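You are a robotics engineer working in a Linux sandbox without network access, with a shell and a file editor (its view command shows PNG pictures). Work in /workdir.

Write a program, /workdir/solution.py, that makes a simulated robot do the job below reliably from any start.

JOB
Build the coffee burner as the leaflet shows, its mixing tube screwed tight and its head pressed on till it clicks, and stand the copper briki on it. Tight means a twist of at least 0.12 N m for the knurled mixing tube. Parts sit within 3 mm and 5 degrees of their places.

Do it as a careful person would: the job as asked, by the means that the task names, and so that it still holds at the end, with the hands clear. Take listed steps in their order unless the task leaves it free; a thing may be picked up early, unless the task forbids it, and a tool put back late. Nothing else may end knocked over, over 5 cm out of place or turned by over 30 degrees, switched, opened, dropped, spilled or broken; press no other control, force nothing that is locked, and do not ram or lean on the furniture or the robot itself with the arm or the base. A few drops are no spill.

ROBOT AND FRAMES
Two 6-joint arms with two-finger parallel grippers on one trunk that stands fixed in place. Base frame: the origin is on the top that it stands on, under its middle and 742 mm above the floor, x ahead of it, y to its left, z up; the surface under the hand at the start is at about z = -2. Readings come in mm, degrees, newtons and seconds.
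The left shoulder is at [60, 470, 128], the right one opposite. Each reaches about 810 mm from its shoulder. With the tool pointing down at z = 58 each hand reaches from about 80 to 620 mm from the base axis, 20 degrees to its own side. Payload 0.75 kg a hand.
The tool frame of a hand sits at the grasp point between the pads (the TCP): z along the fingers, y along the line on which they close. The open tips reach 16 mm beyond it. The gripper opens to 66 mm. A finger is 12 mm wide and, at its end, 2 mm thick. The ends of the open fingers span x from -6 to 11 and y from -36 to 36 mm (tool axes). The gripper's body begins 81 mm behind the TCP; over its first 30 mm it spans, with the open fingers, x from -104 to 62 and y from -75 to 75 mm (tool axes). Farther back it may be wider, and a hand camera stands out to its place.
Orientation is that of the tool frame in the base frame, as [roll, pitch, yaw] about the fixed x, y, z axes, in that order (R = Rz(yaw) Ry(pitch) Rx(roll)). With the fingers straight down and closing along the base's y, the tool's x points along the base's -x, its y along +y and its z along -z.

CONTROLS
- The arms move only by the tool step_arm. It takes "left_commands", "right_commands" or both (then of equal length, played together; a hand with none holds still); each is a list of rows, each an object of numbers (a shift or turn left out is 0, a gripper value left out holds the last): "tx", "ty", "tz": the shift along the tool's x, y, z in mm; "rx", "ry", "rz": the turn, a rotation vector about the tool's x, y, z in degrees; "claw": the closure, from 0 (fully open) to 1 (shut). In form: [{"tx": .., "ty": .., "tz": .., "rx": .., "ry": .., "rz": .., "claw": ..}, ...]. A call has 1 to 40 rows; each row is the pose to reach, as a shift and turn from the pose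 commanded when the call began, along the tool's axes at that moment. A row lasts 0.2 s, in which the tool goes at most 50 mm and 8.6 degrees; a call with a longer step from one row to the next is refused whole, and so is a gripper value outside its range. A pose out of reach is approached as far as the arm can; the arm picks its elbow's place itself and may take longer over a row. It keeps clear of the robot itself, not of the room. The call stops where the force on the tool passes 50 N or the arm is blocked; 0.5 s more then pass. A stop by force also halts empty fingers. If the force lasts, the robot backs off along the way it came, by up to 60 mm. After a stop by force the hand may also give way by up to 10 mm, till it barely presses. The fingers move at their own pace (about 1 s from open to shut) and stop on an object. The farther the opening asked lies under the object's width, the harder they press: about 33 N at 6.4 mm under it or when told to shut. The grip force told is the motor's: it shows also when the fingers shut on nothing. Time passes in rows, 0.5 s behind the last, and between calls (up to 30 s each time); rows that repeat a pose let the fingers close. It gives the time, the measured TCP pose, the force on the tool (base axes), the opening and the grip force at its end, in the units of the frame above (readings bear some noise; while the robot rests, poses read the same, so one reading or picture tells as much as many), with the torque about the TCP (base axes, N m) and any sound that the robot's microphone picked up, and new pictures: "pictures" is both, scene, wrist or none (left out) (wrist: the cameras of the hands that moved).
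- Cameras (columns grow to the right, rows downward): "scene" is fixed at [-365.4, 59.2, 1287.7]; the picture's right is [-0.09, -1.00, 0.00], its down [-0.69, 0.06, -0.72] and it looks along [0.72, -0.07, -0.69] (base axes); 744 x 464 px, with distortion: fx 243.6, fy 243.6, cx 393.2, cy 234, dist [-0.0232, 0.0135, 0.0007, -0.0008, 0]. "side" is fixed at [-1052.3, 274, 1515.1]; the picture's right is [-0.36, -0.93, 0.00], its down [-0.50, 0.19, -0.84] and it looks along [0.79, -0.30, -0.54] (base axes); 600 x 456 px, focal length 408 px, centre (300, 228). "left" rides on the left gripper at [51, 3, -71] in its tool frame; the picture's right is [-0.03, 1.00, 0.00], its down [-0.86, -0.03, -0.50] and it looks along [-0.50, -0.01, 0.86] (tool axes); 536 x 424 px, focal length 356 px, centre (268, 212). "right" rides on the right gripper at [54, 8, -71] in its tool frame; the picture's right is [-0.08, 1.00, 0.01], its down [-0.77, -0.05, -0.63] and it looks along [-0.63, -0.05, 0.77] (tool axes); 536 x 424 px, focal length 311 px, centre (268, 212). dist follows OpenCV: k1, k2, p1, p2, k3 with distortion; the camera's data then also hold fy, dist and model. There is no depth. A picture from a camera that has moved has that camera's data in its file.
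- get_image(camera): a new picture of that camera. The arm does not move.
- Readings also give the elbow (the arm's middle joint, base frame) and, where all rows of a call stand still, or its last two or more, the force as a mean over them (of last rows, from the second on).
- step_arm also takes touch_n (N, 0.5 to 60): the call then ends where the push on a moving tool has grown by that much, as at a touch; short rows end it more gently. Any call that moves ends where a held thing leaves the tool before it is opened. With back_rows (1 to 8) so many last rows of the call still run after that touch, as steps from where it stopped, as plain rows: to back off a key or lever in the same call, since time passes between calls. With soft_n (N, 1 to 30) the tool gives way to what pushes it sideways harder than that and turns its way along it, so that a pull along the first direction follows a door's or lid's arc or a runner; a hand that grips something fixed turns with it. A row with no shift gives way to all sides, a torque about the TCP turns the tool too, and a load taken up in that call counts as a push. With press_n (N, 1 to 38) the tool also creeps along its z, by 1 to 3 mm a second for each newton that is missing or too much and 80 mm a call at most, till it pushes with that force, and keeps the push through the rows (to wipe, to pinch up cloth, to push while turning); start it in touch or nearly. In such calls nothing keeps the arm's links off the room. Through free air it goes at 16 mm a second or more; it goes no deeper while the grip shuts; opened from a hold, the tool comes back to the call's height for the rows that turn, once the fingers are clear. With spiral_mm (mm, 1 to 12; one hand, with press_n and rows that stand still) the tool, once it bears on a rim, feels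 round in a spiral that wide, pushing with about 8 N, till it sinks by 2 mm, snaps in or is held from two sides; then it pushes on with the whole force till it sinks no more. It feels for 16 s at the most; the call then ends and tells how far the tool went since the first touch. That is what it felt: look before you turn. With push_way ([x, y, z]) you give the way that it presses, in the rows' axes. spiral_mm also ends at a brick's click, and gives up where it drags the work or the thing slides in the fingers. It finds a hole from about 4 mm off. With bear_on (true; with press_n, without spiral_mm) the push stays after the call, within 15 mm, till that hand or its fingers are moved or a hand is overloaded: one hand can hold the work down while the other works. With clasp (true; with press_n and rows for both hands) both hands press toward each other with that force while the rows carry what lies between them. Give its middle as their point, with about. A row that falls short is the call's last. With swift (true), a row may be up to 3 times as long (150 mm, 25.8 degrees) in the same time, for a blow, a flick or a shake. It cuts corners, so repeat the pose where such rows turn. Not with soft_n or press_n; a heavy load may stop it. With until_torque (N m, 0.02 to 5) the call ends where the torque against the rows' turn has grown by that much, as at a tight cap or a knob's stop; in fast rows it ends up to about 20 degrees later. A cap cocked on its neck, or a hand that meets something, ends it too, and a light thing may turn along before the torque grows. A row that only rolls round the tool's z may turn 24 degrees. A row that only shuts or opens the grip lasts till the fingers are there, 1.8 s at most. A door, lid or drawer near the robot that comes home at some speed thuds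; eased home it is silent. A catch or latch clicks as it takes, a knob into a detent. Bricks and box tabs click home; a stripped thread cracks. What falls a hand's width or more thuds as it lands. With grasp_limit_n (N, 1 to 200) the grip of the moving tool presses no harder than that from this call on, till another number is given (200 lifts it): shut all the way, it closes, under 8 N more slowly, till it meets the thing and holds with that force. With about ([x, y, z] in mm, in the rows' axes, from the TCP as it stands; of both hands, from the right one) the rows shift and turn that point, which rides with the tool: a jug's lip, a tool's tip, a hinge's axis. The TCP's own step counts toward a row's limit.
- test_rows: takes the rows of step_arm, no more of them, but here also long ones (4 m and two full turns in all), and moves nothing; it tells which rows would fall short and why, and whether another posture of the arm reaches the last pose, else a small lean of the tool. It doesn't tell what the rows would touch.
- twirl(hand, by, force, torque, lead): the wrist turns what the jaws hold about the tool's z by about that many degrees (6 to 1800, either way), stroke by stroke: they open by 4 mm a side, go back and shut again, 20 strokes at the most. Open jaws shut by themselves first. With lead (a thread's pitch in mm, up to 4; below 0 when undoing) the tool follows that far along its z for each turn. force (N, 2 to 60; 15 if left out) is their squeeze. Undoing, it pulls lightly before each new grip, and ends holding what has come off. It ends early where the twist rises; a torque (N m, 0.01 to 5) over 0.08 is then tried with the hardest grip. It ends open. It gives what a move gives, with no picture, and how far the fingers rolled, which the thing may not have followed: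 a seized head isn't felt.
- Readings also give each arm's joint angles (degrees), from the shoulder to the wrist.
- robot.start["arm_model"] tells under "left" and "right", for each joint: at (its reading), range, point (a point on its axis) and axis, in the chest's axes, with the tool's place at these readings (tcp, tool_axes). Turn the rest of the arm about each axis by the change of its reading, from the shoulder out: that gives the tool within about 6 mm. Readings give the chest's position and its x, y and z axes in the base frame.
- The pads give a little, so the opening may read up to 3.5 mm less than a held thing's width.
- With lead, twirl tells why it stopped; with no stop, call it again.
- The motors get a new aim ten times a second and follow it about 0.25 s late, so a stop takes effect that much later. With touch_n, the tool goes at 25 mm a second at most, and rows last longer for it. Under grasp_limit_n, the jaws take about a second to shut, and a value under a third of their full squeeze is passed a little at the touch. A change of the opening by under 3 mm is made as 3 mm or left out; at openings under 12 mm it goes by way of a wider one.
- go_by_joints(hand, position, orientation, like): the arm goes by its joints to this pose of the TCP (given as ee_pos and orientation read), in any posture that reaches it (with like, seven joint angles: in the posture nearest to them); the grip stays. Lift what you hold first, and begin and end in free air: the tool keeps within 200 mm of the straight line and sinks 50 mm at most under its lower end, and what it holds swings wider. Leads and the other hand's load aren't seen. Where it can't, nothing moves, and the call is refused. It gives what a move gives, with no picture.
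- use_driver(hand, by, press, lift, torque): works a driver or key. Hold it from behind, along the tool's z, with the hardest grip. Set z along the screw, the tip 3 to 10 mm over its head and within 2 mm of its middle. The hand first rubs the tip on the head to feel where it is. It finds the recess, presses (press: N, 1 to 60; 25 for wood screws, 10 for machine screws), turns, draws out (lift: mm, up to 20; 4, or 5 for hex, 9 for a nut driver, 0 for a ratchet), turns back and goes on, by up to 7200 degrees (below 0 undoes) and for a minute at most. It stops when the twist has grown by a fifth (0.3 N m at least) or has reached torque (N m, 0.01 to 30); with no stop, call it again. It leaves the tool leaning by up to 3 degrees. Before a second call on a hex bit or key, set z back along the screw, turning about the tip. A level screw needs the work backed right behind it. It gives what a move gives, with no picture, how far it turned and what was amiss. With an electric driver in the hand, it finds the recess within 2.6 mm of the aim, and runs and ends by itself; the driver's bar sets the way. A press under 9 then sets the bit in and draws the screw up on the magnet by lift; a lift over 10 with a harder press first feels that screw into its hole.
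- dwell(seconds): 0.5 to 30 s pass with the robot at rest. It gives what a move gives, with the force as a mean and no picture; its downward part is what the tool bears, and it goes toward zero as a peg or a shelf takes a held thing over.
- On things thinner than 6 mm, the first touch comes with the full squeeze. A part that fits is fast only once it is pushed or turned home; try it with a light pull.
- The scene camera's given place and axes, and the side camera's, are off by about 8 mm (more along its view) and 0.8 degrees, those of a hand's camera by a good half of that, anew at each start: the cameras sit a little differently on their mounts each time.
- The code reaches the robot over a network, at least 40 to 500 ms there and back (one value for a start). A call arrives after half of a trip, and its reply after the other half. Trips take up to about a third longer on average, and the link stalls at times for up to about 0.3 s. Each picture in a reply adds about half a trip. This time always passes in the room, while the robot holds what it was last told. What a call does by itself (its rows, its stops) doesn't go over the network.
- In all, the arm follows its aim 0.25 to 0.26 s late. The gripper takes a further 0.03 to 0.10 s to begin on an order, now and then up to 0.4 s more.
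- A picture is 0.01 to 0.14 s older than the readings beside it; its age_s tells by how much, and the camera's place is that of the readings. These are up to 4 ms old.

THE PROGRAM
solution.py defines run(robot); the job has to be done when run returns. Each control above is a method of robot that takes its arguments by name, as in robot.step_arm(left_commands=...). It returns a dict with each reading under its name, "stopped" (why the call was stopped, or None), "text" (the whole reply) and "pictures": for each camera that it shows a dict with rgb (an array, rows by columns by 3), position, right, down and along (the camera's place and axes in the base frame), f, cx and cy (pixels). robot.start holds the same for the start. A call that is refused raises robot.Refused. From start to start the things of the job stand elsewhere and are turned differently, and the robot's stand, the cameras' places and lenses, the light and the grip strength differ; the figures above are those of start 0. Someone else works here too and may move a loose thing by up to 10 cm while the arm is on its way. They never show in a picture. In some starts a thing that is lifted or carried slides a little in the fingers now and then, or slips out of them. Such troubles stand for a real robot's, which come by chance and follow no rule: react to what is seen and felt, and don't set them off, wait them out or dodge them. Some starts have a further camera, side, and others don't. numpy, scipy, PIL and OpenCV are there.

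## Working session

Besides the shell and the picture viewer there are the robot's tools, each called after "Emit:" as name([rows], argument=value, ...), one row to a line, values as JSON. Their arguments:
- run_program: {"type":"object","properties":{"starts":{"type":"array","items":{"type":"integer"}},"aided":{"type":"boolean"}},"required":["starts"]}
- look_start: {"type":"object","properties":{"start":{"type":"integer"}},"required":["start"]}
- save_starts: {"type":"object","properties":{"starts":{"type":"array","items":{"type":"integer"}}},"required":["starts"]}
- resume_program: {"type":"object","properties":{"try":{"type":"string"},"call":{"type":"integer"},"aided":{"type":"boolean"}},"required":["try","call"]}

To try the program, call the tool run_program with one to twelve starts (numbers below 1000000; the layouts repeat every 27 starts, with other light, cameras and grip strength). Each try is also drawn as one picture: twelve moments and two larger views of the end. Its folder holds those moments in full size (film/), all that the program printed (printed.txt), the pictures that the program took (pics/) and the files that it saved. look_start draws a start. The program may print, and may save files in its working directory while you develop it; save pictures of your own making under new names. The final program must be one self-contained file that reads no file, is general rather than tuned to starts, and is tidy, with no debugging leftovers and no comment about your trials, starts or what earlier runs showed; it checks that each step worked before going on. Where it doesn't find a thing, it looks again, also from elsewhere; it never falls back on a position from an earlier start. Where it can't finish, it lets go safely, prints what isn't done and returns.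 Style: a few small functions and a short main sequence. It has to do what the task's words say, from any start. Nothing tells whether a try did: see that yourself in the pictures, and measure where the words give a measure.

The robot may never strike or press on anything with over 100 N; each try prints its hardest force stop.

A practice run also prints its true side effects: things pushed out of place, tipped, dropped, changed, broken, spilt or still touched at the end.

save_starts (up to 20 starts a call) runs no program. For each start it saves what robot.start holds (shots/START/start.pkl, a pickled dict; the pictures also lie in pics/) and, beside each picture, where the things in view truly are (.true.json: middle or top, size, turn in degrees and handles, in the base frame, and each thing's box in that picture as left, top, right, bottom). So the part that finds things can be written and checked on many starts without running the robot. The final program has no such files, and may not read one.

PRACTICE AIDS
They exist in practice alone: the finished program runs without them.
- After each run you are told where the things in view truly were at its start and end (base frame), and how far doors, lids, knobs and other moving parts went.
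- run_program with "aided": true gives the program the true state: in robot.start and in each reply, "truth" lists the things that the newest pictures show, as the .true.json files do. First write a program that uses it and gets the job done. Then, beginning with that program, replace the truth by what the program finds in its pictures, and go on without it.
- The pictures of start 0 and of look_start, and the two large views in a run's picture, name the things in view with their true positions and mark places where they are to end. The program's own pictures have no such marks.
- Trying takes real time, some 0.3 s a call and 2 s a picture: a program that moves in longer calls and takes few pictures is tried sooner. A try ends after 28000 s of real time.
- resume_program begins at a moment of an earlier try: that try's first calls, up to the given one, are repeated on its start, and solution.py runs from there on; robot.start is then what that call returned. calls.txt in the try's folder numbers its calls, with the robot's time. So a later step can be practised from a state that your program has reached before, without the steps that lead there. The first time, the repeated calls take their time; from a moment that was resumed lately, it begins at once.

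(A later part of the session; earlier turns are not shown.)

```bash
cd /workdir/src; cat d_arm.py e_bench.py
```

```text
# ---------------------------------------------------------------- moving an arm

FRICTION = np.radians([0.27, 0.14, 0.14, 0.1, 0.1, 0.3])  # how far an unloaded joint trails its aim
STIFFNESS = np.array([230, 230, 220, 100, 100, 45]) * 1e3  # N mm per radian
SCATTER = np.radians([0.1, 0.15, 0.15, 0.14, 0.14, 0.15])  # how exactly a joint comes to rest


def sag(q):
    """How far the arm's weight draws each joint from its aim."""
    (s1, s2, s3, s4), (_, c2, c3, c4) = [f([q[1] + CRANK, q[1] + q[2], q[3], q[4]]) for f in (np.sin, np.cos)]
    return np.radians([0, 0.95 * s1 + 0.6 * s2, 0.6 * s2, -0.35 * s2 * s3 * s4, 0.35 * (c2 * s4 + s2 * c3 * c4), 0])


def friction(q):
    return FRICTION + 0.48 * np.abs(sag(q))


class Arm:
    """One arm. `joints` and `aim` are in the robot's own reckoning; `q` and `pose` are corrected by `offset`."""

    def __init__(self, robot, hand):
        self.robot, self.hand = robot, hand
        self.offset = np.zeros(6)
        self.held = self.hold = None
        self.gap = OPEN  # the opening from which the fingers last shut
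        self.clicked = False
        self.table_tone = None  # the table's colour to its camera
        self.read(robot.start)
        self.aim, self.aim_known = self.joints, False
        camera = robot.start['pictures'][hand]
        axes = Rotation.from_matrix(np.array([camera['right'], camera['down'], camera['along']]).T)
        self.eye = inv(self.pose) @ frame(camera['position'], axes.as_rotvec())

    @property
    def q(self):
        return self.joints + self.offset

    @property
    def pose(self):
        return forward(self.hand, self.q)

    def read(self, reply):
        self.joints, self.opening = read_joints(reply, self.hand), reply[self.hand + '_gripper_width']
        self.clicked |= any(sound in reply.get('heard', '') for sound in ('snap', 'click'))
        if self.held:
            self.held.pose = self.pose @ self.hold
        return reply

    def rows(self, aims, claw=None, **options):
        """One step_arm call through the given joint aims."""
        start, rows = inv(forward(self.hand, self.aim)), []
        for aim in aims:
            step = unframe(start @ forward(self.hand, aim)) * np.repeat([1, 180 / np.pi], 3)
            rows.append(dict(zip(('tx', 'ty', 'tz', 'rx', 'ry', 'rz'), step.tolist())))
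            if claw is not None:
                rows[-1]['claw'] = float(np.clip(claw, 0, 1))
        reply = self.read(self.robot.step_arm(**{self.hand + '_commands': rows}, **options))
        self.aim = aims[-1]
        if reply['stopped'] or 'short by' in reply['text']:
            self.lose_aim()
            raise Trouble(f"the {self.hand} arm stopped short ({reply['stopped'] or 'out of reach'})")
        return reply

    def lose_aim(self):
        self.aim, self.aim_known = self.joints - sag(self.q), False

    def regain_aim(self):
        """Rows count from the commanded pose. In free air, this sets that pose anew."""
        aim = self.joints - sag(self.q) - (0, 0.02, 0, 0, 0, 0)
        T = forward(self.hand, aim)
        angles = Rotation.from_matrix(T[:3, :3]).as_euler('xyz', degrees=True)
        self.read(self.robot.go_by_joints(hand=self.hand, position=T[:3, 3].tolist(), orientation=angles.tolist()))
        self.aim, self.aim_known = aim, True

    def move(self, *path, trim=0):
        """Goes through the joint positions of `path`, allowing for sag and friction."""
        aims = [q - self.offset - sag(q) + trim + friction(q) * (1000 * (q - before)).clip(-1, 1)
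                for before, q in zip((self.q, *path), path)]
        steps = []
        for a, b in zip([self.aim] + aims, aims):
            poses = [forward(self.hand, q) for q in np.linspace(a, b, 9)]
            hops = np.array([unframe(inv(p) @ n) for p, n in zip(poses, poses[1:])]) * 8
            count = int(max(norm(hops[:, :3], axis=1).max() / 30, norm(hops[:, 3:], axis=1).max() / 0.13)) + 1
            steps += list(np.linspace(a, b, count + 1)[1:])
        while len(steps) > 20:
            self.rows(steps[:20])
            steps = steps[20:]
        self.rows(steps + steps[-1:])

    def slide(self, goal):
        """Goes straight to a tool pose."""
        step = unframe(inv(self.pose) @ goal)
        shares = np.linspace(0, 1, 2 + int(norm(step[:3]) / 6))[1:]
        self.move(*[inverse(self.hand, self.pose @ frame(s * step[:3], s * step[3:])) for s in shares])

    def settle(self, goal, tip, across, height=1.5):
        """Nudges as few joints as it can till the point `tip` (tool frame) is within these bounds of its goal."""
        want, trim = inverse(self.hand, goal), 0
        J = jacobian(self.hand, want, apply(goal, tip)) / np.array([[across, across, height, 0.025, 0.025, 0.02]]).T
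        for _ in range(16):
            miss = J @ (want - self.q)
            if np.abs(miss).max() < 1:
                return True
            steps = [np.linalg.pinv(J * use) @ miss * use for use in product((0, 1), repeat=6) if any(use)]
            step = min(steps, key=lambda s: norm(miss - J @ s) ** 2 + norm(J * SCATTER * (s != 0)) ** 2 / 3)
            self.move(self.q + step, trim=trim)
            lag, play = self.joints - self.aim - sag(self.q) + trim, friction(self.q) + SCATTER
            trim = (trim - lag + lag.clip(-play, play)).clip(-0.021, 0.021)
        return False

    def sink(self, depth):
        """Lowers the hand by the shoulder alone, so that the other joints stay where they have settled."""
        lever = norm((self.pose[:3, 3] - shoulder(self.hand))[:2])
        aim = self.joints - sag(self.q) + (0, depth / lever + FRICTION[1], 0, 0, 0, 0)
        return self.rows([*np.linspace(self.aim, aim, 4)[1:], aim])

    def wiggle(self, tip, middle, radius):
        """Circles the point `tip` round `middle` by the wrist."""
        turn = np.linalg.pinv(jacobian(self.hand, self.q, tip)[:2] * (0, 0, 0, 1, 1, 0))
        aim = np.r_[self.aim[:3], (self.joints - sag(self.q))[3:]] + turn @ (middle - tip)[:2]
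        return self.rows([aim + radius * turn @ (np.cos(a), np.sin(a)) for a in 1.4 * np.arange(9)] + [aim] * 2)

    def press(self, force):
        """Bears down on what the hand touches with so many newtons; 0 takes all load off."""
        aim = self.joints - sag(self.q) - force * jacobian(self.hand, self.q, self.pose[:3, 3])[2] / STIFFNESS
        return self.rows([*np.linspace(self.aim, aim, 4)[1:], aim])

    def roll(self, angle):
        """Turns the last joint alone. Gives the torque on it."""
        aim = self.aim + (0, 0, 0, 0, 0, angle)
        return self.rows([*np.linspace(self.aim, aim, 2 + int(abs(angle) / 0.14))[1:], aim])[self.hand + '_ft_torque'][2]

    def set_opening(self, opening, **options):
        return self.rows([self.aim] * 3, claw=1 - opening / OPEN, **options)

    def picture(self, reply=None):
        reply = reply or self.robot.get_image(camera=self.hand)
        pic = Picture(self, reply['pictures'][self.hand])
        pic.mask_fingers()
        return pic


# ---------------------------------------------------------------- the bench and what is on it

class Thing:
    def __init__(self, kind, shape, pose=None):
        self.kind, self.shape, self.pose = kind, shape, pose
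        self.seat = None  # its pose in the body's frame, once it is on the burner
        self.slot = None  # its place in the rack, till it is set down elsewhere
        self.lost = False
        self.misses = []  # the hands and grasp poses that have failed on it


def strain(q):
    """How awkward a posture is; infinite beyond the joints' ranges."""
    room = np.minimum(q - LOWEST, HIGHEST - q)
    if room.min() < 0:
        return np.inf
    return (np.exp(-5 * room) + 8 * np.exp(-room * (40, 40, 15, 40, 40, 30))).sum() + 0.2 * abs(q[3]) + 0.05 * abs(q[5])


def unlike(a, b):
    return norm((a - b) * (1, 2, 2, 1, 1, 0.6))


class Bench:
    """The two arms, and where the things are as far as is known."""

    def __init__(self, robot):
        self.arms = [Arm(robot, hand) for hand in SIDE]
        self.size, self.table, self.shapes = 1.0, -5.0, make_shapes(1.0)
        kinds = ['body', 'briki', 'cap', 'head', 'rack', 'tube'] + ['rest'] * 4
        self.kit = [Thing(kind, self.shapes[kind]) for kind in kinds]
        self.body, self.briki, self.cap, self.head, self.rack, self.tube, *self.rests = self.kit
        self.mast, self.leaflet = Thing('mast', MAST, np.eye(4)), Thing('leaflet', LEAFLET)
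        self.rng = np.random.default_rng(0)
        self.overview = []  # pictures of the table that are yet to be searched

    def others(self, *things):
        return [t for t in self.kit + [self.mast, self.leaflet] if t.pose is not None and t not in things]

    def set_pose(self, thing, pose):
        thing.pose = pose
        for arm in self.arms:
            if arm.held is thing:
                arm.hold = inv(arm.pose) @ pose
        for part in self.kit:
            if part.seat is not None:
                part.pose = self.body.pose @ part.seat

    def scene(self, arm, camera, but):
        """The shapes of all things but one, with their poses in the frame of the arm's camera."""
        return [(t.shape, inv(arm.eye) @ arm.hold if t is arm.held else inv(camera) @ t.pose)
                for t in self.others(but) if not t.lost]

    def match(self, pic, thing, guess, cov):
        """Fits a thing to a picture. Gives its pose, the information on that pose and a score."""
        T, info, score = fit(thing.shape, pic, inv(pic.pose) @ guess, cov, self.scene(pic.arm, pic.pose, thing))
        return pic.pose @ T, info, score

    def clearance(self, arm, q, opening=None, ignore=()):
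        """The gap that the arm at joints q, with what it holds, leaves to everything else."""
        T, upper = forward(arm.hand, q), upper_arm(arm.hand, q)
        balls = hand_balls(arm.opening if opening is None else opening)
        if arm.held and arm.held not in ignore:
            corners = apply(arm.hold, arm.held.shape.corners)
            balls = np.vstack([balls, np.c_[corners, np.zeros(len(corners))][::1 + len(corners) // 40]])
        hand = np.c_[apply(T, balls[:, :3]), balls[:, 3]]
        forearm = np.linspace(np.r_[apply(T, -TOOL * UP), 40], np.r_[apply(upper, UPPER * UP), 35], 8)
        along = apply(inv(upper), hand[:, :3])
        gap = min(40, (norm(along - along.clip(0, UPPER * UP), axis=1) - hand[:, 3]).min() - 55,
                  (PEDESTAL.gaps(hand[:, :3] - shoulder(arm.hand))[:, 0] - hand[:, 3]).min())
        balls = np.vstack([hand, forearm])
        gap = min(gap, (balls[:, 2] - balls[:, 3])[balls[:, 3] > 10].min() - self.table)
        mast_as_reckoned = Thing('mast', MAST, T @ inv(forward(arm.hand, q - arm.offset - sag(q))))
        for thing in self.others(arm.held, *ignore) + [mast_as_reckoned]:
            points = apply(inv(thing.pose), balls[:, :3])
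            near = np.maximum(thing.shape.low - points, points - thing.shape.high).max(1) - balls[:, 3] < gap
            if near.any():
                gap = min(gap, (thing.shape.gaps(points[near]).min(1) - balls[near, 3]).min())
        return gap

    def route(self, arm, goal):
        """Joint positions that lead to the goal through free air, grown from both ends; or None."""
        ends = [(forward(arm.hand, q), self.clearance(arm, q) - 2) for q in (arm.q, goal)]

        def free(a, b, margin):
            for q in self.rng.permutation(np.linspace(a, b, 3 + int(norm((b - a) * (35, 35, 30, 15, 15, 10))))):
                T = forward(arm.hand, q)
                if T[2, 3] < min(110, *[end[2, 3] - 3 + 0.2 * apart(T, end) for end, _ in ends]) \
                        or self.clearance(arm, q) < min(margin, *[gap + 0.2 * apart(T, end) for end, gap in ends]):
                    return False
            return True

        if free(arm.q, goal, 25):
            return [goal]
        trees = [[arm.q]], [[goal]]
        for n, margin in enumerate(np.linspace(25, 8, 240)):
            tree, other = trees[n % 2], trees[1 - n % 2]
            branch = tree[self.rng.integers(len(tree))]
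            T = forward(arm.hand, branch[-1])
            shift = self.rng.normal((0, 0, 55), 25) + (shoulder(arm.hand) - T[:3, 3]) * self.rng.uniform(0, 0.15)
            q = inverse(arm.hand, frame(shift) @ T).clip(LOWEST, HIGHEST)
            if free(branch[-1], q, margin):
                tree.append(branch + [q])
                for rest in other[:1] + other[1:][-3:]:
                    if free(q, rest[-1], margin):
                        path = tree[-1] + rest[::-1]
                        return path[-2::-1] if n % 2 else path[1:]
        return None

    def travel(self, arm, goal):
        """Takes an arm to these joints, after the other one has made room."""
        for other in self.arms:
            if other is not arm and abs(other.q[0]) > 0.2:
                self.drive(other, overhead(other.hand, 0, 170, 320))
        self.drive(arm, goal)

    def drive(self, arm, goal):
        if not arm.aim_known:
            arm.regain_aim()
        path = self.route(arm, goal)
        if path is None:
            raise Trouble(f'the {arm.hand} arm has no free way')
        arm.move(*path)

    def viewpoints(self, arm, point, distances, stray=0.0):
        """Random free postures that show a point in the part of the picture which the fingers leave free."""
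        found = []
        for _ in range(2000):
            T = frame(point, self.rng.normal(0, (0.35, 0.35, 0))) @ rot('z', self.rng.uniform(0, 2 * np.pi))
            centre = arm.eye[:3, 3] + self.rng.uniform(*distances) * self.rng.normal((-0.34, 0, 0.94), (0, stray, 0))
            q = inverse(arm.hand, T @ rot('y', np.pi + 0.2) @ frame(-centre))
            if len(found) < 50 and strain(q) < 1.2 and self.clearance(arm, q) > 32:
                found.append(q)
        return found


# ---------------------------------------------------------------- calibration

def calibrate_eye(arm, pics):
    """Finds the camera's place on the hand from the outline of the open fingers."""
    fits = []
    for pic in pics:
        pic.free[:] = 1
        fits.append(fit(OPEN_FINGERS, pic, inv(arm.eye), np.diag([5, 4, 5, 0.006, 0.006, 0.006]) ** 2))
    best = sorted(fits, key=lambda f: -f[2])[:3]
    arm.eye = inv(frame(*np.split(np.median([unframe(arm.eye @ f[0]) for f in best], 0), 2))) @ arm.eye
    for pic in pics:
        pic.mask_fingers()


def body_views(bench, arm):
    """Pictures of the body from postures that differ as much as can be, each with the body's pose in it."""
    postures = bench.viewpoints(arm, apply(bench.body.pose, 85 * UP), (165, 250))
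    views, taken, guess = [], [arm.q], bench.body.pose
    while postures and len(views) < 4 and len(taken) < 7:
        postures.sort(key=lambda q: min(unlike(q, t) for t in taken))
        taken.append(postures.pop())
        bench.travel(arm, taken[-1])
        pic = arm.picture()
        pose, _, _ = bench.match(pic, bench.body, guess, spread(guess, (22, 22, 12, 0.06, 0.06, 0.08), guess @ up(95)))
        pose, info, score = bench.match(pic, bench.body, pose, spread(pose, (4, 4, 6, 0.04, 0.04, 0.08), pose @ up(95)))
        if score > 0.52:
            views.append((pic, inv(pic.pose) @ pose, info))
    return views


def solve_offsets(bench, views):
    """The joint offsets, camera twists, kit size and body pose that explain the views, and each view's misfit."""
    start = bench.body.pose
    sigmas = np.r_[([0.02, 0.015, 0.02, 0.06, 0.04, 0.04] + [0.003] * 3) * 2, 50, 50, 4, 0.2, 0.05]
    floor = spread(np.eye(4), (0.25, 0.25, 0.25, 0.0015, 0.0015, 0.0015), up(95))
    weights = [inv(np.linalg.cholesky(inv(info) + floor)) for _, _, info in views]

    def body(x):
        return frame(x[18:21]) @ start @ rot('z', x[21])

    def misfits(x):
        rows = []
        for (pic, T, _), weight in zip(views, weights):
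            own = x[9 * bench.arms.index(pic.arm):]
            camera = forward(pic.arm.hand, pic.joints + own[:6]) @ frame(turn=own[6:9]) @ pic.arm.eye
            rows.append(weight @ unframe(inv(camera @ frame(T[:3, 3] * x[22]) @ T) @ body(x)))
        return np.array(rows)

    x = least_squares(lambda x: np.r_[misfits(x).ravel(), x / sigmas], np.zeros(23), x_scale=sigmas, method='lm').x
    return x[:18].reshape(2, 9), 1 + x[22], body(x), norm(misfits(x), axis=1)


def calibrate(bench):
    """Brings both arms and the kit's size into one frame, with the body as the target. Gives its pictures."""
    views = [view for arm in bench.arms[::-1] * 2 for view in body_views(bench, arm)]
    while all(sum(view[0].arm is arm for view in views) >= 6 for arm in bench.arms):
        offsets, size, pose, misfit = solve_offsets(bench, views)
        print('cal', np.degrees(offsets).round(1).tolist(), round(size, 3), pose[:3, 3].round(1), misfit.round(1))  # DEBUG
        if misfit.max() < 7:
            for arm, x in zip(bench.arms, offsets):
                arm.offset, arm.eye = x[:6], frame(turn=x[6:]) @ arm.eye
            bench.size, bench.table, bench.body.pose, bench.shapes = size, pose[2, 3], pose, make_shapes(size)
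            for thing in bench.kit:
                thing.shape = bench.shapes[thing.kind]
            return [view[0] for view in views]
        views.pop(misfit.argmax())
    raise Trouble('the views of the body do not agree')
```

```bash
cd /workdir/src; cat f_find.py g_plan.py
```

```text
# ---------------------------------------------------------------- finding things

Looks = namedtuple('Looks', 'tint levels ways good')
WHITE, DARK, BRASS, COPPER = (-1, 0, 2), (-1, 0, 0.3), (0.5, 0.4, -1), (1, -0.5, -0.5)
# For each kind: the weights of red, green and blue that set it off from the table, the heights at which to seek
# that tint, the ways in which it may rest on the table, and the share of its outline that has to match.
LOOKS = {'body': Looks(WHITE, [91], turns(16), 0.45),
         'leaflet': Looks(WHITE, [5], [rot('z', angle) for angle in np.linspace(-0.9, 0.9, 37)], 0),
         'briki': Looks(COPPER, [10, 35, 60], turns(16), 0.45),
         'cap': Looks(DARK, [10], turns(1), 0.55),
         'head': Looks(WHITE, [14], turns(1), 0.42),
         'rack': Looks(DARK, [30, 48, 66], turns(36), 0.45),
         'tube': Looks(BRASS, [11], [turn @ rot('y', np.pi / 2) @ up(-20) for turn in turns(16)], 0.42),
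         'rest': Looks(DARK, [2], [t @ rot('x', a) @ up(-40) for t in turns(24) for a in (np.pi / 2, -np.pi / 2)], 0.5)}
GRID = box(range(-140, 560, 4), range(-560, 560, 4), [0]).reshape(-1, 280, 3)
LOOKOUTS = [(10, 160, 320), (45, 160, 320), (80, 160, 320), (112, 160, 320),
            (106, 270, 290), (82, 340, 280), (62, 340, 280), (40, 270, 300)]


def survey(bench, arm):
    """Pictures of the arm's half of the table from high above it, each time from somewhat other places."""
    pics = []
    if not arm.held:
        arm.set_opening(OPEN)
    for lookout in LOOKOUTS:
        bench.travel(arm, overhead(arm.hand, *lookout) + bench.rng.uniform(-1, 1, 6) * (0.08, 0, 0, 0, 0, 0.3))
        pics.append(arm.picture())
    return pics


def table_tone(pics):
    """The colour that fills most of the space between the arms."""
    tones = []
    for pic in pics:
        pixels = pic.project(apply(inv(pic.pose), box(range(0, 350, 20), range(-340, 340, 20), [0])))
        tones.append(sample(pic.colour, pixels)[sample(pic.free, pixels, cv2.INTER_NEAREST) > 0])
    return np.median(np.vstack(tones), 0)


def tint_map(bench, pics, thing, height):
    """A level map of how much more of a thing's tint than the table's the pictures show there."""
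    total, count = 0, 0.3
    for pic in pics:
        free = pic.without([apply(T, p) for shape, T in bench.scene(pic.arm, pic.pose, thing) for p in shape.pieces])
        tint = ((pic.colour - pic.arm.table_tone) @ np.float32(LOOKS[thing.kind].tint)).clip(0)
        points = apply(inv(pic.pose), GRID + (bench.table + height) * UP)
        weight = sample(free, pic.project(points), cv2.INTER_NEAREST) * (400 / norm(points, axis=2)) ** 2
        total, count = total + weight * sample(tint, pic.project(points)), count + weight
    return total / count


def likely_poses(bench, pics, thing):
    """For the three spots where the thing's sections stand out most, its poses there, the likeliest first."""
    shape, looks = thing.shape, LOOKS[thing.kind]
    ways = [up(-apply(way, shape.corners)[:, 2].min()) @ way for way in looks.ways]
    ring = 12 + 0.15 * (shape.high - shape.low)[:2].min()
    reach = int(norm(apply(ways[0], shape.corners)[:, :2], axis=1).max() + ring) // 4 * 4
    steps, scores = range(-reach, reach + 1, 4), np.zeros((len(ways), *GRID.shape[:2]))
    for height in bench.size * np.array(looks.levels):
        tint = tint_map(bench, pics, thing, height)
        for way, score in zip(ways, scores):
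            points = apply(inv(way), box(steps, steps, [height]))
            gap = np.where(points[:, 0] < 80, shape.gaps(points).min(1), np.inf).reshape(len(steps), -1)
            inside, around = gap < 2, (gap > 4) & (gap < ring)
            score += cv2.filter2D(tint, -1, inside / inside.sum() - around / around.sum())
    for _ in range(3):
        near = norm(GRID - GRID.reshape(-1, 3)[scores.max(0).argmax()], axis=2) < 20
        spots, best = GRID[near][scores[:, near].argmax(1)], scores[:, near].max(1)
        print('      tint', round(best.max() / len(looks.levels), 1))  # DEBUG
        yield [frame(spots[k] + bench.table * UP) @ ways[k] for k in np.argsort(-best)[:16]]
        scores[:, cv2.dilate(near.astype(np.uint8), np.ones((7, 7))) > 0] = -np.inf


def sight(bench, pic, camera, thing, pose):
    """The share of a thing's outline that this picture would show with the camera at another pose."""
    T = inv(camera) @ pose
    seen = outline(thing.shape, pic, T, bench.scene(pic.arm, camera, thing))[0]
    return len(seen) / len(thing.shape.edges(inv(T)[:3, 3])[0])


def best_match(bench, pics, thing, poses, doubt):
    """Fits these poses at one spot to the pictures that show it best. Gives the best mean score and its pose."""
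    shares = np.array([np.mean([sight(bench, pic, pic.pose, thing, pose) for pose in poses[::5]]) for pic in pics])
    order = np.argsort(-shares ** 2 / [apart(pic.pose, poses[0]) for pic in pics])
    pics = [pics[k] for k in order if shares[k] > 0.5 * shares.max()]
    if shares.max() < 0.2:
        return 0, poses[0]

    def rate(pose, count):
        middle = frame(apply(pose, thing.shape.pieces[0].mean(0)))
        cov = spread(pose, (doubt, doubt, doubt / 3, doubt / 500, doubt / 500, 0.13), middle)
        fits = [bench.match(pic, thing, pose, cov) for pic in pics[:count]]
        best = max(fits, key=lambda f: f[2])[0]
        level = frame((*best[:2, 3], pose[2, 3]), unframe(best @ inv(pose))[3:] * UP) @ frame(-pose[:3, 3]) @ pose
        return np.mean([score for _, _, score in fits]), level

    finalists = sorted((rate(pose, 2) for pose in poses), key=lambda r: -r[0])[:5]
    return max((rate(pose, 5) for _, pose in finalists), key=lambda r: r[0])


def search(bench, pics, thing, places=(), doubt=5):
    """Finds a thing at one of these places, or else anywhere on the table."""
    for poses in chain([[place] for place in places], likely_poses(bench, pics, thing)):
        score, pose = best_match(bench, pics, thing, poses, doubt)
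        print('   search', thing.kind, round(score, 2), pose[:3, 3])  # DEBUG
        if score > LOOKS[thing.kind].good - 0.08:
            thing.lost = False
            return bench.set_pose(thing, pose)
    raise Trouble(f'the {thing.kind} is not found')


def find_knob(bench, pics):
    """Turns the body's pose by quarter turns till its dark knob is on the side where the pictures show it."""
    def brightness(pose):
        knob, tones = bench.size * apply(rot('z', -np.pi / 4), box((66, 69, 72), [0], [81.5])), []
        for pic in pics:
            T = inv(pic.pose) @ pose
            pixels = pic.project(apply(T, knob))
            tones += list(sample(pic.tone, pixels)[sample(pic.free, pixels, cv2.INTER_NEAREST) > 0, 0])
        return np.mean(tones)

    print('   knob', [round(brightness(bench.body.pose @ turn)) for turn in turns(4)])  # DEBUG
    bench.set_pose(bench.body, min((bench.body.pose @ turn for turn in turns(4)), key=brightness))


def look(bench, pic, thing, sigmas, axes=None):
    """Updates a thing's pose from a picture or, if that does not show it well, from another one taken nearby."""
    arm, enough = pic.arm, 0.35 if thing is bench.body else 0.8

    def share(q):
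        camera = forward(arm.hand, q) @ arm.eye
        broadside = abs((inv(thing.pose) @ camera)[1, 3]) / 60 if thing.kind == 'rest' else 1
        return min(1, broadside, sight(bench, pic, camera, thing, thing.pose) / enough)

    for again in (False, True):
        if again or share(arm.q) < 0.6:
            postures = bench.viewpoints(arm, apply(thing.pose, thing.shape.pieces[0].mean(0)), (150, 220), 0.25)
            bench.travel(arm, max(postures or [arm.q], key=lambda q: share(q) - 0.15 * unlike(q, arm.q)))
            pic = arm.picture()
        pose, _, score = bench.match(pic, thing, thing.pose, spread(thing.pose, sigmas, axes))
        print(f'   #{pic.n} look', thing.kind, round(score, 2), pose[:3, 3] - thing.pose[:3, 3], np.degrees(unframe(pose @ inv(thing.pose))[3:]))  # DEBUG
        if score > LOOKS[thing.kind].good:
            bench.set_pose(thing, pose)
            return pic
    thing.lost = True
    raise Trouble(f'the {thing.kind} is not seen where it should be')


def look_for_neck(bench, pic):
    """Turns the tube's pose end for end if that fits the picture clearly better."""
    tube = bench.tube
    poses = tube.pose, tube.pose @ up(34 * bench.size) @ rot('x', np.pi)
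    (as_thought, _), (turned, pose) = [best_match(bench, [pic], tube, [pose], 3) for pose in poses]
    print('   neck', round(as_thought, 2), round(turned, 2))  # DEBUG
    if turned > as_thought + 0.08:
        tube.pose = pose


def look_in_hand(bench, pic):
    """Sees how the held thing has settled between the fingers."""
    thing = pic.arm.held
    cov = spread(thing.pose, (2, 0.5, 2, 0.025, 0.09, 0.04), pic.arm.pose @ up(8))
    pose, _, score = bench.match(pic, thing, thing.pose, cov)
    print(f'   #{pic.n} in hand', thing.kind, round(score, 2), pose[:3, 3] - thing.pose[:3, 3], np.degrees(unframe(pose @ inv(thing.pose))[3:]))  # DEBUG
    if score > 0.25:
        bench.set_pose(thing, pose)


def look_at_body(bench, pic, turn=0.04):
    return look(bench, pic, bench.body, (4, 4, 1, 0.003, 0.003, turn), bench.body.pose @ up(100))


def find_rack(bench, pics):
    """Finds the rack together with the pot rests that stand in it."""
    rack, racked = bench.rack, [rest for rest in bench.rests if rest.slot is not None]
    whole = Thing('rack', Shape(rack.shape.pieces + [p + rest.slot for rest in racked for p in rest.shape.pieces], step=3))
    for rest in racked:
        rest.pose = None
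    search(bench, pics, whole)
    rack.pose, rack.lost = whole.pose, False
    for rest in racked:
        rest.pose = rack.pose @ frame(rest.slot)


def find_lost(bench):
    """Searches the table for all that is not known to be in its place."""
    if not any(thing.lost for thing in bench.kit):
        return
    pics = bench.overview or [pic for arm in bench.arms for pic in survey(bench, arm)]
    bench.overview = []
    bench.rack.lost |= any(rest.lost and rest.slot is not None for rest in bench.rests)
    for thing in [thing for thing in bench.kit if thing.lost]:
        if thing is bench.rack:
            find_rack(bench, pics)
        else:
            on_burner = thing.pose is not None and apart(thing.pose, bench.body.pose @ up(130)) < 80
            search(bench, pics, thing, [thing.pose] * int(on_burner))
        if thing is bench.body:
            find_knob(bench, pics)
    report(bench, pics)  # DEBUG


def get_bearings(bench):
    """Looks over the table, finds the body and calibrates the cameras and the arms."""
    pics = []
    for arm in bench.arms:
        own = survey(bench, arm)
        calibrate_eye(arm, own)
        arm.table_tone = table_tone(own)
        pics += own
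    search(bench, pics, bench.body, doubt=18)
    bench.leaflet.pose = next(likely_poses(bench, pics, bench.leaflet))[0]
    find_knob(bench, calibrate(bench))
    bench.leaflet.pose = next(likely_poses(bench, pics, bench.leaflet))[0]
    for rest, y in zip(bench.rests, (-54, -18, 18, 54)):
        rest.slot = bench.size * np.array([0, y, 5])
    for thing in bench.kit:
        thing.lost = thing.pose is None and thing.slot is None
    bench.overview = pics


# ---------------------------------------------------------------- choosing the next move

Grasp = namedtuple('Grasp', 'pose width gap cost')  # pose: the tool in the part's frame; gap: the opening before
Move = namedtuple('Move', 'cost arm grasp start goal seat')  # seat: the goal in the body's frame, or None

BRUSH = -5  # how far a hand that has to put something down may be in the way of its neighbours
ROUND = ('tube', 'head', 'cap')
LEANS = [0, 12, -12, 25, -25, 41, -41, 49, -49]
# The ways to take each part, at size 1: the width between the pads, the point between them, how far the finger
# tips reach past that point, the sides to take it from, the leans about the closing line, the play and a cost.
GRIPS = dict(
    tube=[(22, (0, 0, 20), 7, turns(1), LEANS + [70, -70, 90, -90, 110, -110, 130, -130], 14, 0),
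          (22, (0, 0, 20), 5, turns(1), LEANS, 10, 2),
          (40, (0, 0, 20), 7, [rot('x', np.pi / 2), rot('x', -np.pi / 2)], [0], 12, 2)],
    head=[(42.4, (0, 0, 8.5), 4.5, turns(1), LEANS, 14, 0)],
    cap=[(43.6, (0, 0, 10.4), 4.5, turns(1), LEANS, 14, 0)],
    rest=[(42.5, (-14.5, 0, 66), 7, turns(4)[1::2], LEANS, 10, 0), (4, (0, 0, 60), 7, turns(2), LEANS, 12, 2.5)],
    briki=[(52, (0, 0, 61.5), 11, turns(16), LEANS, 18, 0)])


def grasps(bench, thing):
    for width, point, past, sides, leans, play, cost in GRIPS[thing.kind]:
        gap = min(OPEN, width * bench.size + play)
        balls = hand_balls(gap)
        for side, lean in product(sides, np.radians(leans)):
            pose = frame(bench.size * np.array(point)) @ side @ rot('y', np.pi + lean) @ frame((-3.3, 0, past - 15.5))
            if (thing.shape.gaps(apply(pose, balls[:, :3])).min(1) - balls[:, 3]).min() > 2:
                yield Grasp(pose, width * bench.size, gap, cost)


def stance(bench, arm, grasp, thing, pose):
    """The cost of bringing a grasp down on a thing at this pose, and the pose, turned to suit if the thing is round."""
    options, tips = [], np.vstack(fingers(grasp.gap))
    for turn in turns(24 if thing.kind in ROUND else 1):
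        T = pose @ turn @ grasp.pose
        if T[2, 2] < -0.62 and apply(T, tips)[:, 2].min() > apply(pose, thing.shape.corners)[:, 2].min() - 1:
            qs = [inverse(arm.hand, T), inverse(arm.hand, up(50) @ T)]
            options.append((max(map(strain, qs)) + 2 * np.arccos(min(1, -T[2, 2])) ** 2, pose @ turn, qs))
    best = np.inf, pose
    for cost, pose, qs in sorted(options, key=lambda option: option[0]):
        if cost + 0.3 < best[0]:
            gap = min(bench.clearance(arm, q, grasp.gap, [thing]) for q in qs)
            if gap > (BRUSH if arm.held else 0.5):
                best = min(best, (cost + (3 / gap if gap > 1 else 5 - 2 * gap), pose), key=lambda option: option[0])
    return best[0] + grasp.cost / 2, best[1]


def free_spots(bench, thing):
    """Clear places on the table between the arms."""
    spots = box(np.arange(50, 301, 50), np.arange(-300, 301, 50), [bench.table])
    room = np.min([t.shape.gaps(apply(inv(t.pose), spots + z * UP)).min(1)
                   for t in bench.others(thing) for z in (5, 70)], 0)
    return [frame(spot) for spot in spots[room > 50]]


def free_sockets(bench):
    seats = [turn @ frame(bench.size * np.array([50, 0, 89.7])) for turn in turns(4)]
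    return [seat for seat in seats if all(rest.seat is None or apart(rest.seat, seat) > 1 for rest in bench.rests)]


def stopovers(bench, thing):
    """Where a thing may be put down to change the grasp or the arm: (pose, seat on the body or None)."""
    if thing.kind == 'rest':
        return [(bench.body.pose @ seat, seat) for seat in free_sockets(bench)]
    ways = turns(4 if thing is bench.briki else 1)
    if thing is bench.tube:
        ways += [turn @ frame(bench.size * np.array([-20, 0, 11])) @ rot('y', np.pi / 2) for turn in turns(6)]
    return [(spot @ way, None) for spot in free_spots(bench, thing) for way in ways]


def next_move(bench, thing, seat):
    """The first move of the easiest way to bring a thing to its seat, by two stopovers at most."""
    keys = [(arm, Grasp(inv(arm.hold), arm.opening, arm.gap, 0)) for arm in bench.arms if arm.held]
    holding = bool(keys)
    keys += product(bench.arms, grasps(bench, thing))

    def weigh(pose):
        costs, poses = zip(*[stance(bench, arm, grasp, thing, pose) for arm, grasp in keys])
        return np.array(costs), poses

    first, starts = (np.where(np.arange(len(keys)), np.inf, 0), [thing.pose]) if holding else weigh(thing.pose)
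    first = first + [sum(3 for hand, T in thing.misses if hand == a.hand and norm(T - g.pose) < 3) for a, g in keys]
    places, tables = [(bench.body.pose @ seat, seat)], [weigh(bench.body.pose @ seat)]
    if (first + tables[0][0]).min() > 8:
        places += stopovers(bench, thing)
        tables += [weigh(pose) for pose, _ in places[1:]]
    costs = np.array([table[0] for table in tables])
    hops = (costs[:, None] + costs).min(2) + 3
    remaining = np.r_[0, np.minimum(hops[0], (hops + hops[0]).min(1))[1:]]
    total = first + costs + remaining[:, None]
    place, key = np.unravel_index(total.argmin(), total.shape)
    return Move(total.min(), *keys[key], starts[key], tables[place][1][key], places[place][1])


def next_rest(bench):
    """The hardest free socket, while the others can still serve as stopovers, and the rest that suits it best."""
    rests, sockets = [rest for rest in bench.rests if rest.seat is None], free_sockets(bench)
    costs = np.array([[next_move(bench, rest, seat).cost for rest in rests] for seat in sockets])
    hardest = np.where(np.isfinite(costs), costs, 0).max(1).argmax()
    return rests[costs[hardest].argmin()], sockets[hardest]


def roll_range(bench, arm):
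    """The longest free run of the last joint's angles with the hand upright on the tube."""
    q, runs = inverse(arm.hand, bench.body.pose @ up(116 * bench.size) @ rot('y', np.pi)), [[]]
    for q[5] in np.radians(np.arange(-150, 151, 10)):
        above = inverse(arm.hand, up(45) @ forward(arm.hand, q))
        if all(strain(p) < np.inf and bench.clearance(arm, p, 36, [bench.tube, bench.head]) > 4 for p in (q, above)):
            runs[-1].append(q[5])
        else:
            runs.append([])
    return max(runs, key=len)


def upright_hand(bench):
    """The arm that works best straight over the burner, and the angles to which its last joint can go there."""
    arm, rolls = max([(arm, roll_range(bench, arm)) for arm in bench.arms],
                     key=lambda option: len(option[1]) - norm(shoulder(option[0].hand) - bench.body.pose[:3, 3]) / 30)
    if len(rolls) < 6:
        raise Trouble('no hand has room over the burner')
    return arm, rolls
```

```bash
cd /workdir/src; cat h_skill.py i_main.py x_dev.py y_exp.py; cat ../build.sh
```

```text
# ---------------------------------------------------------------- handling the parts

ENTRY = dict(tube=6.5, head=0, cap=7.5, rest=22, briki=0)  # how deep each part drops into its seat
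TIGHT = 0.12  # N m


def descend(bench, arm, tool, across):
    bench.travel(arm, inverse(arm.hand, up(40) @ tool))
    for height, bound in ((18, 2.0), (4, across), (0, across)):
        arm.slide(up(height) @ tool)
        arm.settle(up(height) @ tool, 10 * UP, bound, 1 + height / 6)
    print('   #%d down' % arm.robot.n, unframe(inv(tool) @ arm.pose) * np.repeat([1, 57.3], 3))  # DEBUG


def grip(arm, thing, width):
    arm.gap = arm.opening
    arm.set_opening(0)
    print('   #%d grip' % arm.robot.n, arm.opening, round(arm.opening - width, 1))  # DEBUG
    if not -8 < arm.opening - width < 3:
        raise Trouble(f'the fingers did not close on the {thing.kind}')


def release(arm):
    """Takes the load off, opens as wide as before the grip and rises."""
    arm.press(0)
    arm.held = None
    arm.set_opening(arm.gap)
    arm.slide(up(40) @ arm.pose)


def pick(bench, arm, thing, grasp):
    planned = thing.pose
    arm.set_opening(grasp.gap)
    bench.travel(arm, inverse(arm.hand, up(45) @ planned @ grasp.pose))
    pic = look(bench, arm.picture(), thing, (5, 5, 2, 0.008, 0.008, 0.1))
    if thing is bench.tube:
        look_for_neck(bench, pic)
    q = inverse(arm.hand, thing.pose @ grasp.pose)
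    if apart(thing.pose, planned) > 8 or strain(q) == np.inf or bench.clearance(arm, q, ignore=[thing]) < 0:
        return
    descend(bench, arm, thing.pose @ grasp.pose, 1.0)
    grip(arm, thing, grasp.width)
    hold = inv(arm.pose) @ thing.pose
    hold[1, 3] -= (hold @ grasp.pose)[1, 3]
    arm.held, arm.hold, thing.seat = thing, hold, None
    arm.slide(up(45) @ arm.pose)


def lower(arm, goal, entry):
    """Lowers the held thing to its goal. If it has to enter a seat, it is wiggled till it drops in."""
    thing = arm.held

    def height():
        return thing.pose[2, 3] - goal[2, 3]

    def rep(tag): print('   #%d' % arm.robot.n, tag, thing.pose[:3, 3] - goal[:3, 3], np.degrees(unframe(thing.pose @ inv(goal))[3:]), arm.robot.last.get(arm.hand + '_force'))  # DEBUG
    rep('over')  # DEBUG
    for radius in (0, 1.5, 2.5, 3.5, 2.0):
        if radius:
            arm.wiggle(thing.pose[:3, 3], goal[:3, 3], radius)
        arm.sink(max(0, height() - entry) + 6)
        rep(f'sunk {radius}')  # DEBUG
        before = entry
        while entry and 0 < height() < before - 2:
            before = height()
            arm.sink(min(8, before + 3))
            rep('down')  # DEBUG
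        if not entry or height() < 4:
            return
    raise Trouble(f'the {thing.kind} does not go into its seat')


def hover(bench, arm, pose):
    """Joints that hold a thing at this pose. A pot rest, which would merge with its dark socket, is held aside."""
    for shift in product((25, 0), (28, -28), [0] * (arm.held.kind == 'rest')):
        q = inverse(arm.hand, pose @ frame(shift) @ inv(arm.hold))
        if strain(q) < 3 and bench.clearance(arm, q) > 8:
            return q
    return inverse(arm.hand, pose @ inv(arm.hold))


def put(bench, arm, goal, seated):
    """Sets the held thing down on the table, or into its seat on the body, and lets go."""
    thing, seat = arm.held, inv(bench.body.pose) @ goal
    entry = ENTRY[thing.kind] * bench.size * seated
    bench.travel(arm, hover(bench, arm, up(entry + 26) @ goal))
    pic = arm.picture()
    look_in_hand(bench, pic)
    if seated:
        look_at_body(bench, pic)
        goal = bench.body.pose @ seat
    q = inverse(arm.hand, goal @ inv(arm.hold))
    if strain(q) == np.inf or bench.clearance(arm, q, ignore=[thing]) < BRUSH:
        return
    tool = up(entry + 4) @ goal @ inv(arm.hold)
    bench.travel(arm, inverse(arm.hand, up(20) @ tool))
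    arm.slide(up(1) @ tool)
    arm.settle(tool, arm.hold[:3, 3], 0.5 if seated else 3, 2.5)
    lower(arm, goal, entry)
    release(arm)
    thing.pose, thing.slot = goal, None
    if seated:
        check_seat(bench, arm, thing, seat)


def check_seat(bench, arm, thing, seat):
    """Looks whether a part that was just let go sits where it belongs."""
    thing.seat = seat
    if bench.clearance(arm, arm.q, OPEN) > 3:
        arm.set_opening(OPEN)
    pic = look_at_body(bench, arm.picture(), 0.15)
    thing.seat = None
    look(bench, pic, thing, (2, 2, 2, 0.03, 0.03, 0.03))
    off = unframe(inv(bench.body.pose @ seat) @ thing.pose)
    print('   seat', thing.kind, off * np.repeat([1, 57.3], 3))  # DEBUG
    across, height, tilt, turn = (1.8, 4, 0.07, 0.055) if thing is bench.briki else (3, 6, 0.12, 0.2)
    if norm(off[:2]) > across or abs(off[2]) > height or norm(off[3:5]) > tilt or abs(off[5]) > turn:
        raise Trouble(f'the {thing.kind} does not sit right')
    thing.seat = seat


def mount(bench, thing, seat):
    """Brings a part to its seat, a pose in the body's frame."""
    for _ in range(8):
        if thing.seat is not None and apart(thing.seat, seat) < 10:
            return
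        move = next_move(bench, thing, seat)
        mark(bench, f'{thing.kind} cost {move.cost:.1f} {move.arm.hand} lean {np.degrees(np.arccos(-move.grasp.pose[2, 2])):.0f} w {move.grasp.width:.1f} to {move.goal[:3, 3]}')  # DEBUG
        if move.cost == np.inf:
            thing.lost = True
            raise Trouble(f'no grasp brings the {thing.kind} to its seat')
        thing.misses.append((move.arm.hand, move.grasp.pose))
        if not move.arm.held:
            thing.pose = move.start
            pick(bench, move.arm, thing, move.grasp)
        if move.arm.held:
            put(bench, move.arm, move.goal, move.seat is not None)
        thing.misses.pop()
    raise Trouble(f'the {thing.kind} takes too many moves')


def come_over(bench, arm, roll, opening, height, tip):
    """Brings the point `tip` of the upright hand onto the burner's axis."""
    def tool():
        q = inverse(arm.hand, bench.body.pose @ up(height * bench.size) @ rot('y', np.pi))
        return forward(arm.hand, np.r_[q[:5], roll]) @ frame(-np.array(tip))

    arm.set_opening(opening)
    bench.travel(arm, inverse(arm.hand, up(45) @ tool()))
    look_at_body(bench, arm.picture(), 0.15)
    descend(bench, arm, tool(), 0.7)


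def screw_stroke(arm, end, idle, force):
    """Turns the gripped tube, bearing down so that the body stays put. Gives the highest twist that it kept up."""
    floor, twists, heavy = arm.pose[2, 3] - 6, [0.05] * 4, 0
    arm.press(force)
    while arm.q[5] < end and arm.pose[2, 3] > floor and heavy < 14 and np.mean(twists[-4:]) < 0.28:
        level = max(np.mean(twists[-3:]), twists[-1] - 0.025)
        twists.append(arm.roll(0.02 if level > 0.1 else 0.07 if level > 0.045 else 0.17) - idle)
        heavy += level > 0.1
    print('      stroke', force, round(idle, 3), np.mean(twists[4:]).round(3), (100 * np.array(twists[-16:])).round().astype(int), len(twists), heavy, round(arm.pose[2, 3] - floor, 1))  # DEBUG
    return np.convolve(twists, [0.25] * 4).max()


def tighten(bench):
    """Screws the tube down its stud till it takes far more than the asked twist, or clearly more again and again."""
    mount(bench, bench.tube, up(95 * bench.size))
    arm, rolls = upright_hand(bench)
    mark(bench, f'tighten {arm.hand} {len(rolls)}')  # DEBUG
    force, excess = 15, 0
    for _ in range(6 + 250 // len(rolls)):
        come_over(bench, arm, rolls[0], 36, 116, (0, 0, 0))
        idle = np.mean([arm.roll(0.025) for _ in range(9)][1:])
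        grip(arm, bench.tube, 22 * bench.size)
        body, height = bench.body.pose, arm.pose[2, 3]
        twist = screw_stroke(arm, rolls[-1] - 0.17, idle, force)
        fingers_slid = arm.pose[2, 3] < height - 4
        release(arm)
        look_at_body(bench, arm.picture(), 0.2)
        body_turned = abs(unframe(inv(body) @ bench.body.pose)[5]) > 0.07
        force = np.clip(force + (6 if body_turned else -3 if fingers_slid else 0), 9, 27)
        excess = excess + twist - TIGHT if twist > TIGHT else 0
        if excess > 0.15:
            print('      tight ', round(idle, 3), excess)  # DEBUG
            bench.tube.seat = up(91.4 * bench.size)
            return
    raise Trouble('the tube does not come tight')


def press_head(bench):
    """Sets the head on the tube's neck and presses it with the finger tips, ever harder, till it clicks."""
    mount(bench, bench.head, up(129 * bench.size))
    arm, rolls = upright_hand(bench)
    mark(bench, f'press {arm.hand} {len(rolls)}')  # DEBUG
    come_over(bench, arm, np.median(rolls), 16 * bench.size, 143, (3.3, 0, 15.5))
    arm.sink(10)
    for force in (12, 20, 27, 33, 38, 42):
        clicked = any(a.clicked for a in bench.arms)
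        r = arm.press(min(force, 20) if clicked else force)
        print('      press', force, r[arm.hand + '_force'], (inv(bench.body.pose) @ arm.pose @ up(15.5))[:3, 3] / bench.size)  # DEBUG
        if clicked:
            break
    arm.press(0)
    arm.slide(up(45) @ arm.pose)
    if not any(a.clicked for a in bench.arms):
        bench.head.seat = None
        raise Trouble('the head does not click on')
    bench.head.seat = up(124 * bench.size)


def back_off(bench):
    """After a mishap: lets go of what is not being carried, and lifts the hands clear."""
    for arm in bench.arms:
        if arm.held and arm.opening < 0.5:
            arm.held.lost = True
            arm.held = None
        if arm.pose[2, 3] < 250:
            arm.press(0)
            if not arm.held and arm.opening < arm.gap:
                arm.set_opening(arm.gap)
            arm.slide(up(35) @ arm.pose)


# ---------------------------------------------------------------- the job

def persist(bench, step):
    """Does a step. After a mishap it backs off, finds what has gone astray and tries again."""
    for attempt in range(8):
        try:
            if attempt:
                back_off(bench)
                find_lost(bench)
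            step(bench)
            return True
        except (Trouble, bench.arms[0].robot.Refused) as trouble:
            print('Mishap:', trouble)
            mishap(bench, attempt)  # DEBUG
    return False


def run(robot):
    bench = Bench(robot)
    steps = [('find the body', get_bearings),
             ('find the parts', find_lost),
             ('screw the tube on tight', tighten),
             ('press the head on', press_head),
             ('lay the cap on', lambda b: mount(b, b.cap, up(131.5 * b.size))),
             *[(f'fit pot rest {n}', lambda b: mount(b, *next_rest(b))) for n in (1, 2, 3, 4)],
             ('stand the briki on', lambda b: mount(b, b.briki, up(158.3 * b.size)))]
    while steps and persist(bench, steps[0][1]):
        steps.pop(0)
    persist(bench, lambda b: [b.drive(arm, overhead(arm.hand, 0, 170, 320)) for arm in b.arms])
    print('Not done: ' + ', '.join(name for name, _ in steps) if steps else 'The burner is built and the briki is on it.')


# ---------------------------------------------------------------- dev harness
import pickle, os, time, traceback
_print, _out = print, []
def print(*a):
    _out.append(' '.join(map(str, a)))
    if str(a[0]).startswith(('Mishap', 'Not done', 'The burner', 'Traceback', 'calls')) or not BENCH or not isinstance(BENCH[0].arms[0].robot, Rec): _print(*a)
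np.set_printoptions(precision=2, suppress=True, linewidth=200)


class Rec:
    def __init__(s, robot):
        s.robot, s.start, s.Refused, s.log, s.n, s.fits = robot, robot.start, robot.Refused, [], 0, []
        s.keep('start', {}, robot.start)

    def keep(s, name, kw, r):
        c = {k: v for k, v in r.items() if k != 'pictures'}
        c['pictures'] = {k: dict(p, rgb=cv2.imencode('.png', np.ascontiguousarray(p['rgb']))[1]) for k, p in r.get('pictures', {}).items()}
        s.log.append(dict(name=name, kw=kw, r=c, n=s.n))
        s.last = r

    def __getattr__(s, name):
        if name.startswith('__'): raise AttributeError(name)
        def call(**kw):
            if BENCH: STATES[s.n] = pickle.dumps(state(BENCH[0]))
            r = getattr(s.robot, name)(**kw)
            s.n += 1
            s.keep(name, kw, r)
            for l in r['text'].split('\n'):
                if l.startswith(('sound', 'heard')): print('   #%d' % s.n, l)
            return r
        return call


def state(bench):
    things = [bench.body, bench.tube, bench.head, bench.cap, bench.briki, bench.rack, *bench.rests, bench.leaflet]
    return dict(size=bench.size, table=bench.table, things=[{k: v for k, v in t.__dict__.items() if k != 'shape'} for t in things],
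                arms=[{k: (things.index(v) if k == 'held' and v else v) for k, v in a.__dict__.items() if k != 'robot'} for a in bench.arms])


def restore(robot, st):
    robot.start = dict(robot.start, pictures={h: dict(right=[1, 0, 0], down=[0, 1, 0], along=[0, 0, 1], position=[0, 0, 0]) for h in SIDE})
    bench = Bench(robot)
    bench.size, bench.table, bench.shapes = st['size'], st['table'], make_shapes(st['size'])
    things = [bench.body, bench.tube, bench.head, bench.cap, bench.briki, bench.rack, *bench.rests, bench.leaflet]
    for t, d in zip(things, st['things']):
        t.__dict__.update(d); t.shape = bench.shapes.get(t.kind, t.shape)
    for a, d in zip(bench.arms, st['arms']):
        a.__dict__.update(d); a.held = None if d['held'] is None else things[d['held']]
    return bench


def mark(bench, name):
    R = bench.arms[0].robot
    print(f'== #{R.n} {name}')


BENCH, STATES = [], {}
_init = Bench.__init__
def init(self, robot):
    _init(self, robot); BENCH[:] = [self]
Bench.__init__ = init
_match = Bench.match
def match(self, pic, thing, guess, cov):
    r = _match(self, pic, thing, guess, cov)
    R = self.arms[0].robot
    R.fits.append(dict(n=pic.n, kind=thing.kind, cam=pic.pose, guess=guess, cov=cov, pose=r[0], score=r[2], size=self.size, opening=pic.opening, eye=pic.arm.eye,
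                       others=[(t.kind, t.pose) for t in self.others(thing)]))
    return r
Bench.match = match
_picture = Arm.picture
def picture(self, *a):
    p = _picture(self, *a); p.n = self.robot.n
    return p
Arm.picture = picture


def mishap(bench, attempt):
    R = bench.arms[0].robot
    print('   !! #%d' % R.n, [l for l in R.last['text'].split('\n') if not l.startswith(('left_', 'right_', 'chest', 'time', 'head pan'))], [a.opening for a in bench.arms])
    R.mishaps = R.__dict__.get('mishaps', 0) + 1
    if R.mishaps > MAX_MISHAPS: raise RuntimeError('too many mishaps')


def report(bench, pics):
    R = bench.arms[0].robot
    tr = {}
    for e in R.log[pics[0].n - R.n - 1:]:
        for t in e['r'].get('truth', []): tr[t['name']] = t
    print('   truth', {k: (t['centre'], t['yaw'], t['tilt']) for k, t in tr.items()})


def from_truth(bench, kinds=None, since=0):
    R = bench.arms[0].robot
    tr = {}
    for e in R.log[since:]:
        for t in e['r'].get('truth', []): tr[t['name']] = t
    s = bench.size
    for name, thing in (('burner body', bench.body), ('knurled mixing tube', bench.tube), ('burner head', bench.head), ('flame cap', bench.cap), ('copper briki', bench.briki), ('pot rest rack', bench.rack), ('leaflet', bench.leaflet)):
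        if name not in tr or (kinds and thing.kind not in kinds): continue
        t = tr[name]
        T = frame((*t['centre'][:2], bench.table)) @ rot('z', np.radians(t['yaw']))
        if thing.kind == 'tube' and t['tilt'] > 45: T = T @ frame((-20 * s, 0, 11 * s)) @ rot('y', np.pi / 2)
        if thing.kind == 'briki': T = T @ frame((-40 * s, 0, 0))
        if thing.kind == 'leaflet': T = T @ rot('z', np.pi / 2) @ frame((-t['size'][1] / 2, 0, 0))
        thing.pose = T
        if thing.kind == 'rack':
            for k, r in enumerate(bench.rests): r.pose = T @ frame(s * np.array([0, 36 * (k - 1.5), 5]))


def run(robot):
    R = Rec(robot)
    t0 = time.process_time()
    try:
        if RESUME:
            R.n, st = pickle.load(open(RESUME, 'rb')) if isinstance(RESUME, str) else (RESUME[1], pickle.loads(pickle.load(open(f'/workdir/runs/{RESUME[0]}/states.pkl', 'rb'))[RESUME[1]]))
            experiment(restore(R, st))
        else:
            job(R)
    except Exception:
        print('Traceback', traceback.format_exc()[-500:])
    finally:
        print('calls', R.n, 'cpu', round(time.process_time() - t0))
        open('out.txt', 'w').write('\n'.join(_out))
        STATES[R.n] = pickle.dumps(state(BENCH[0])); pickle.dump(STATES, open('states.pkl', 'wb'))
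        pickle.dump(R.log, open('log.pkl', 'wb')); pickle.dump(R.fits, open('fits.pkl', 'wb'))


RESUME = None
MAX_MISHAPS = 4
#!/bin/bash
# build.sh dev | final
cd /workdir/src
if [ "$1" = final ]; then cat [a-w]_*.py | grep -v '# DEBUG' > ../solution.py
else cat [a-w]_*.py | sed 's/^def run(robot)/def job(robot)/' | cat - x_dev.py y_exp.py > ../solution.py; fi
cd ..; python -c "import solution"
```

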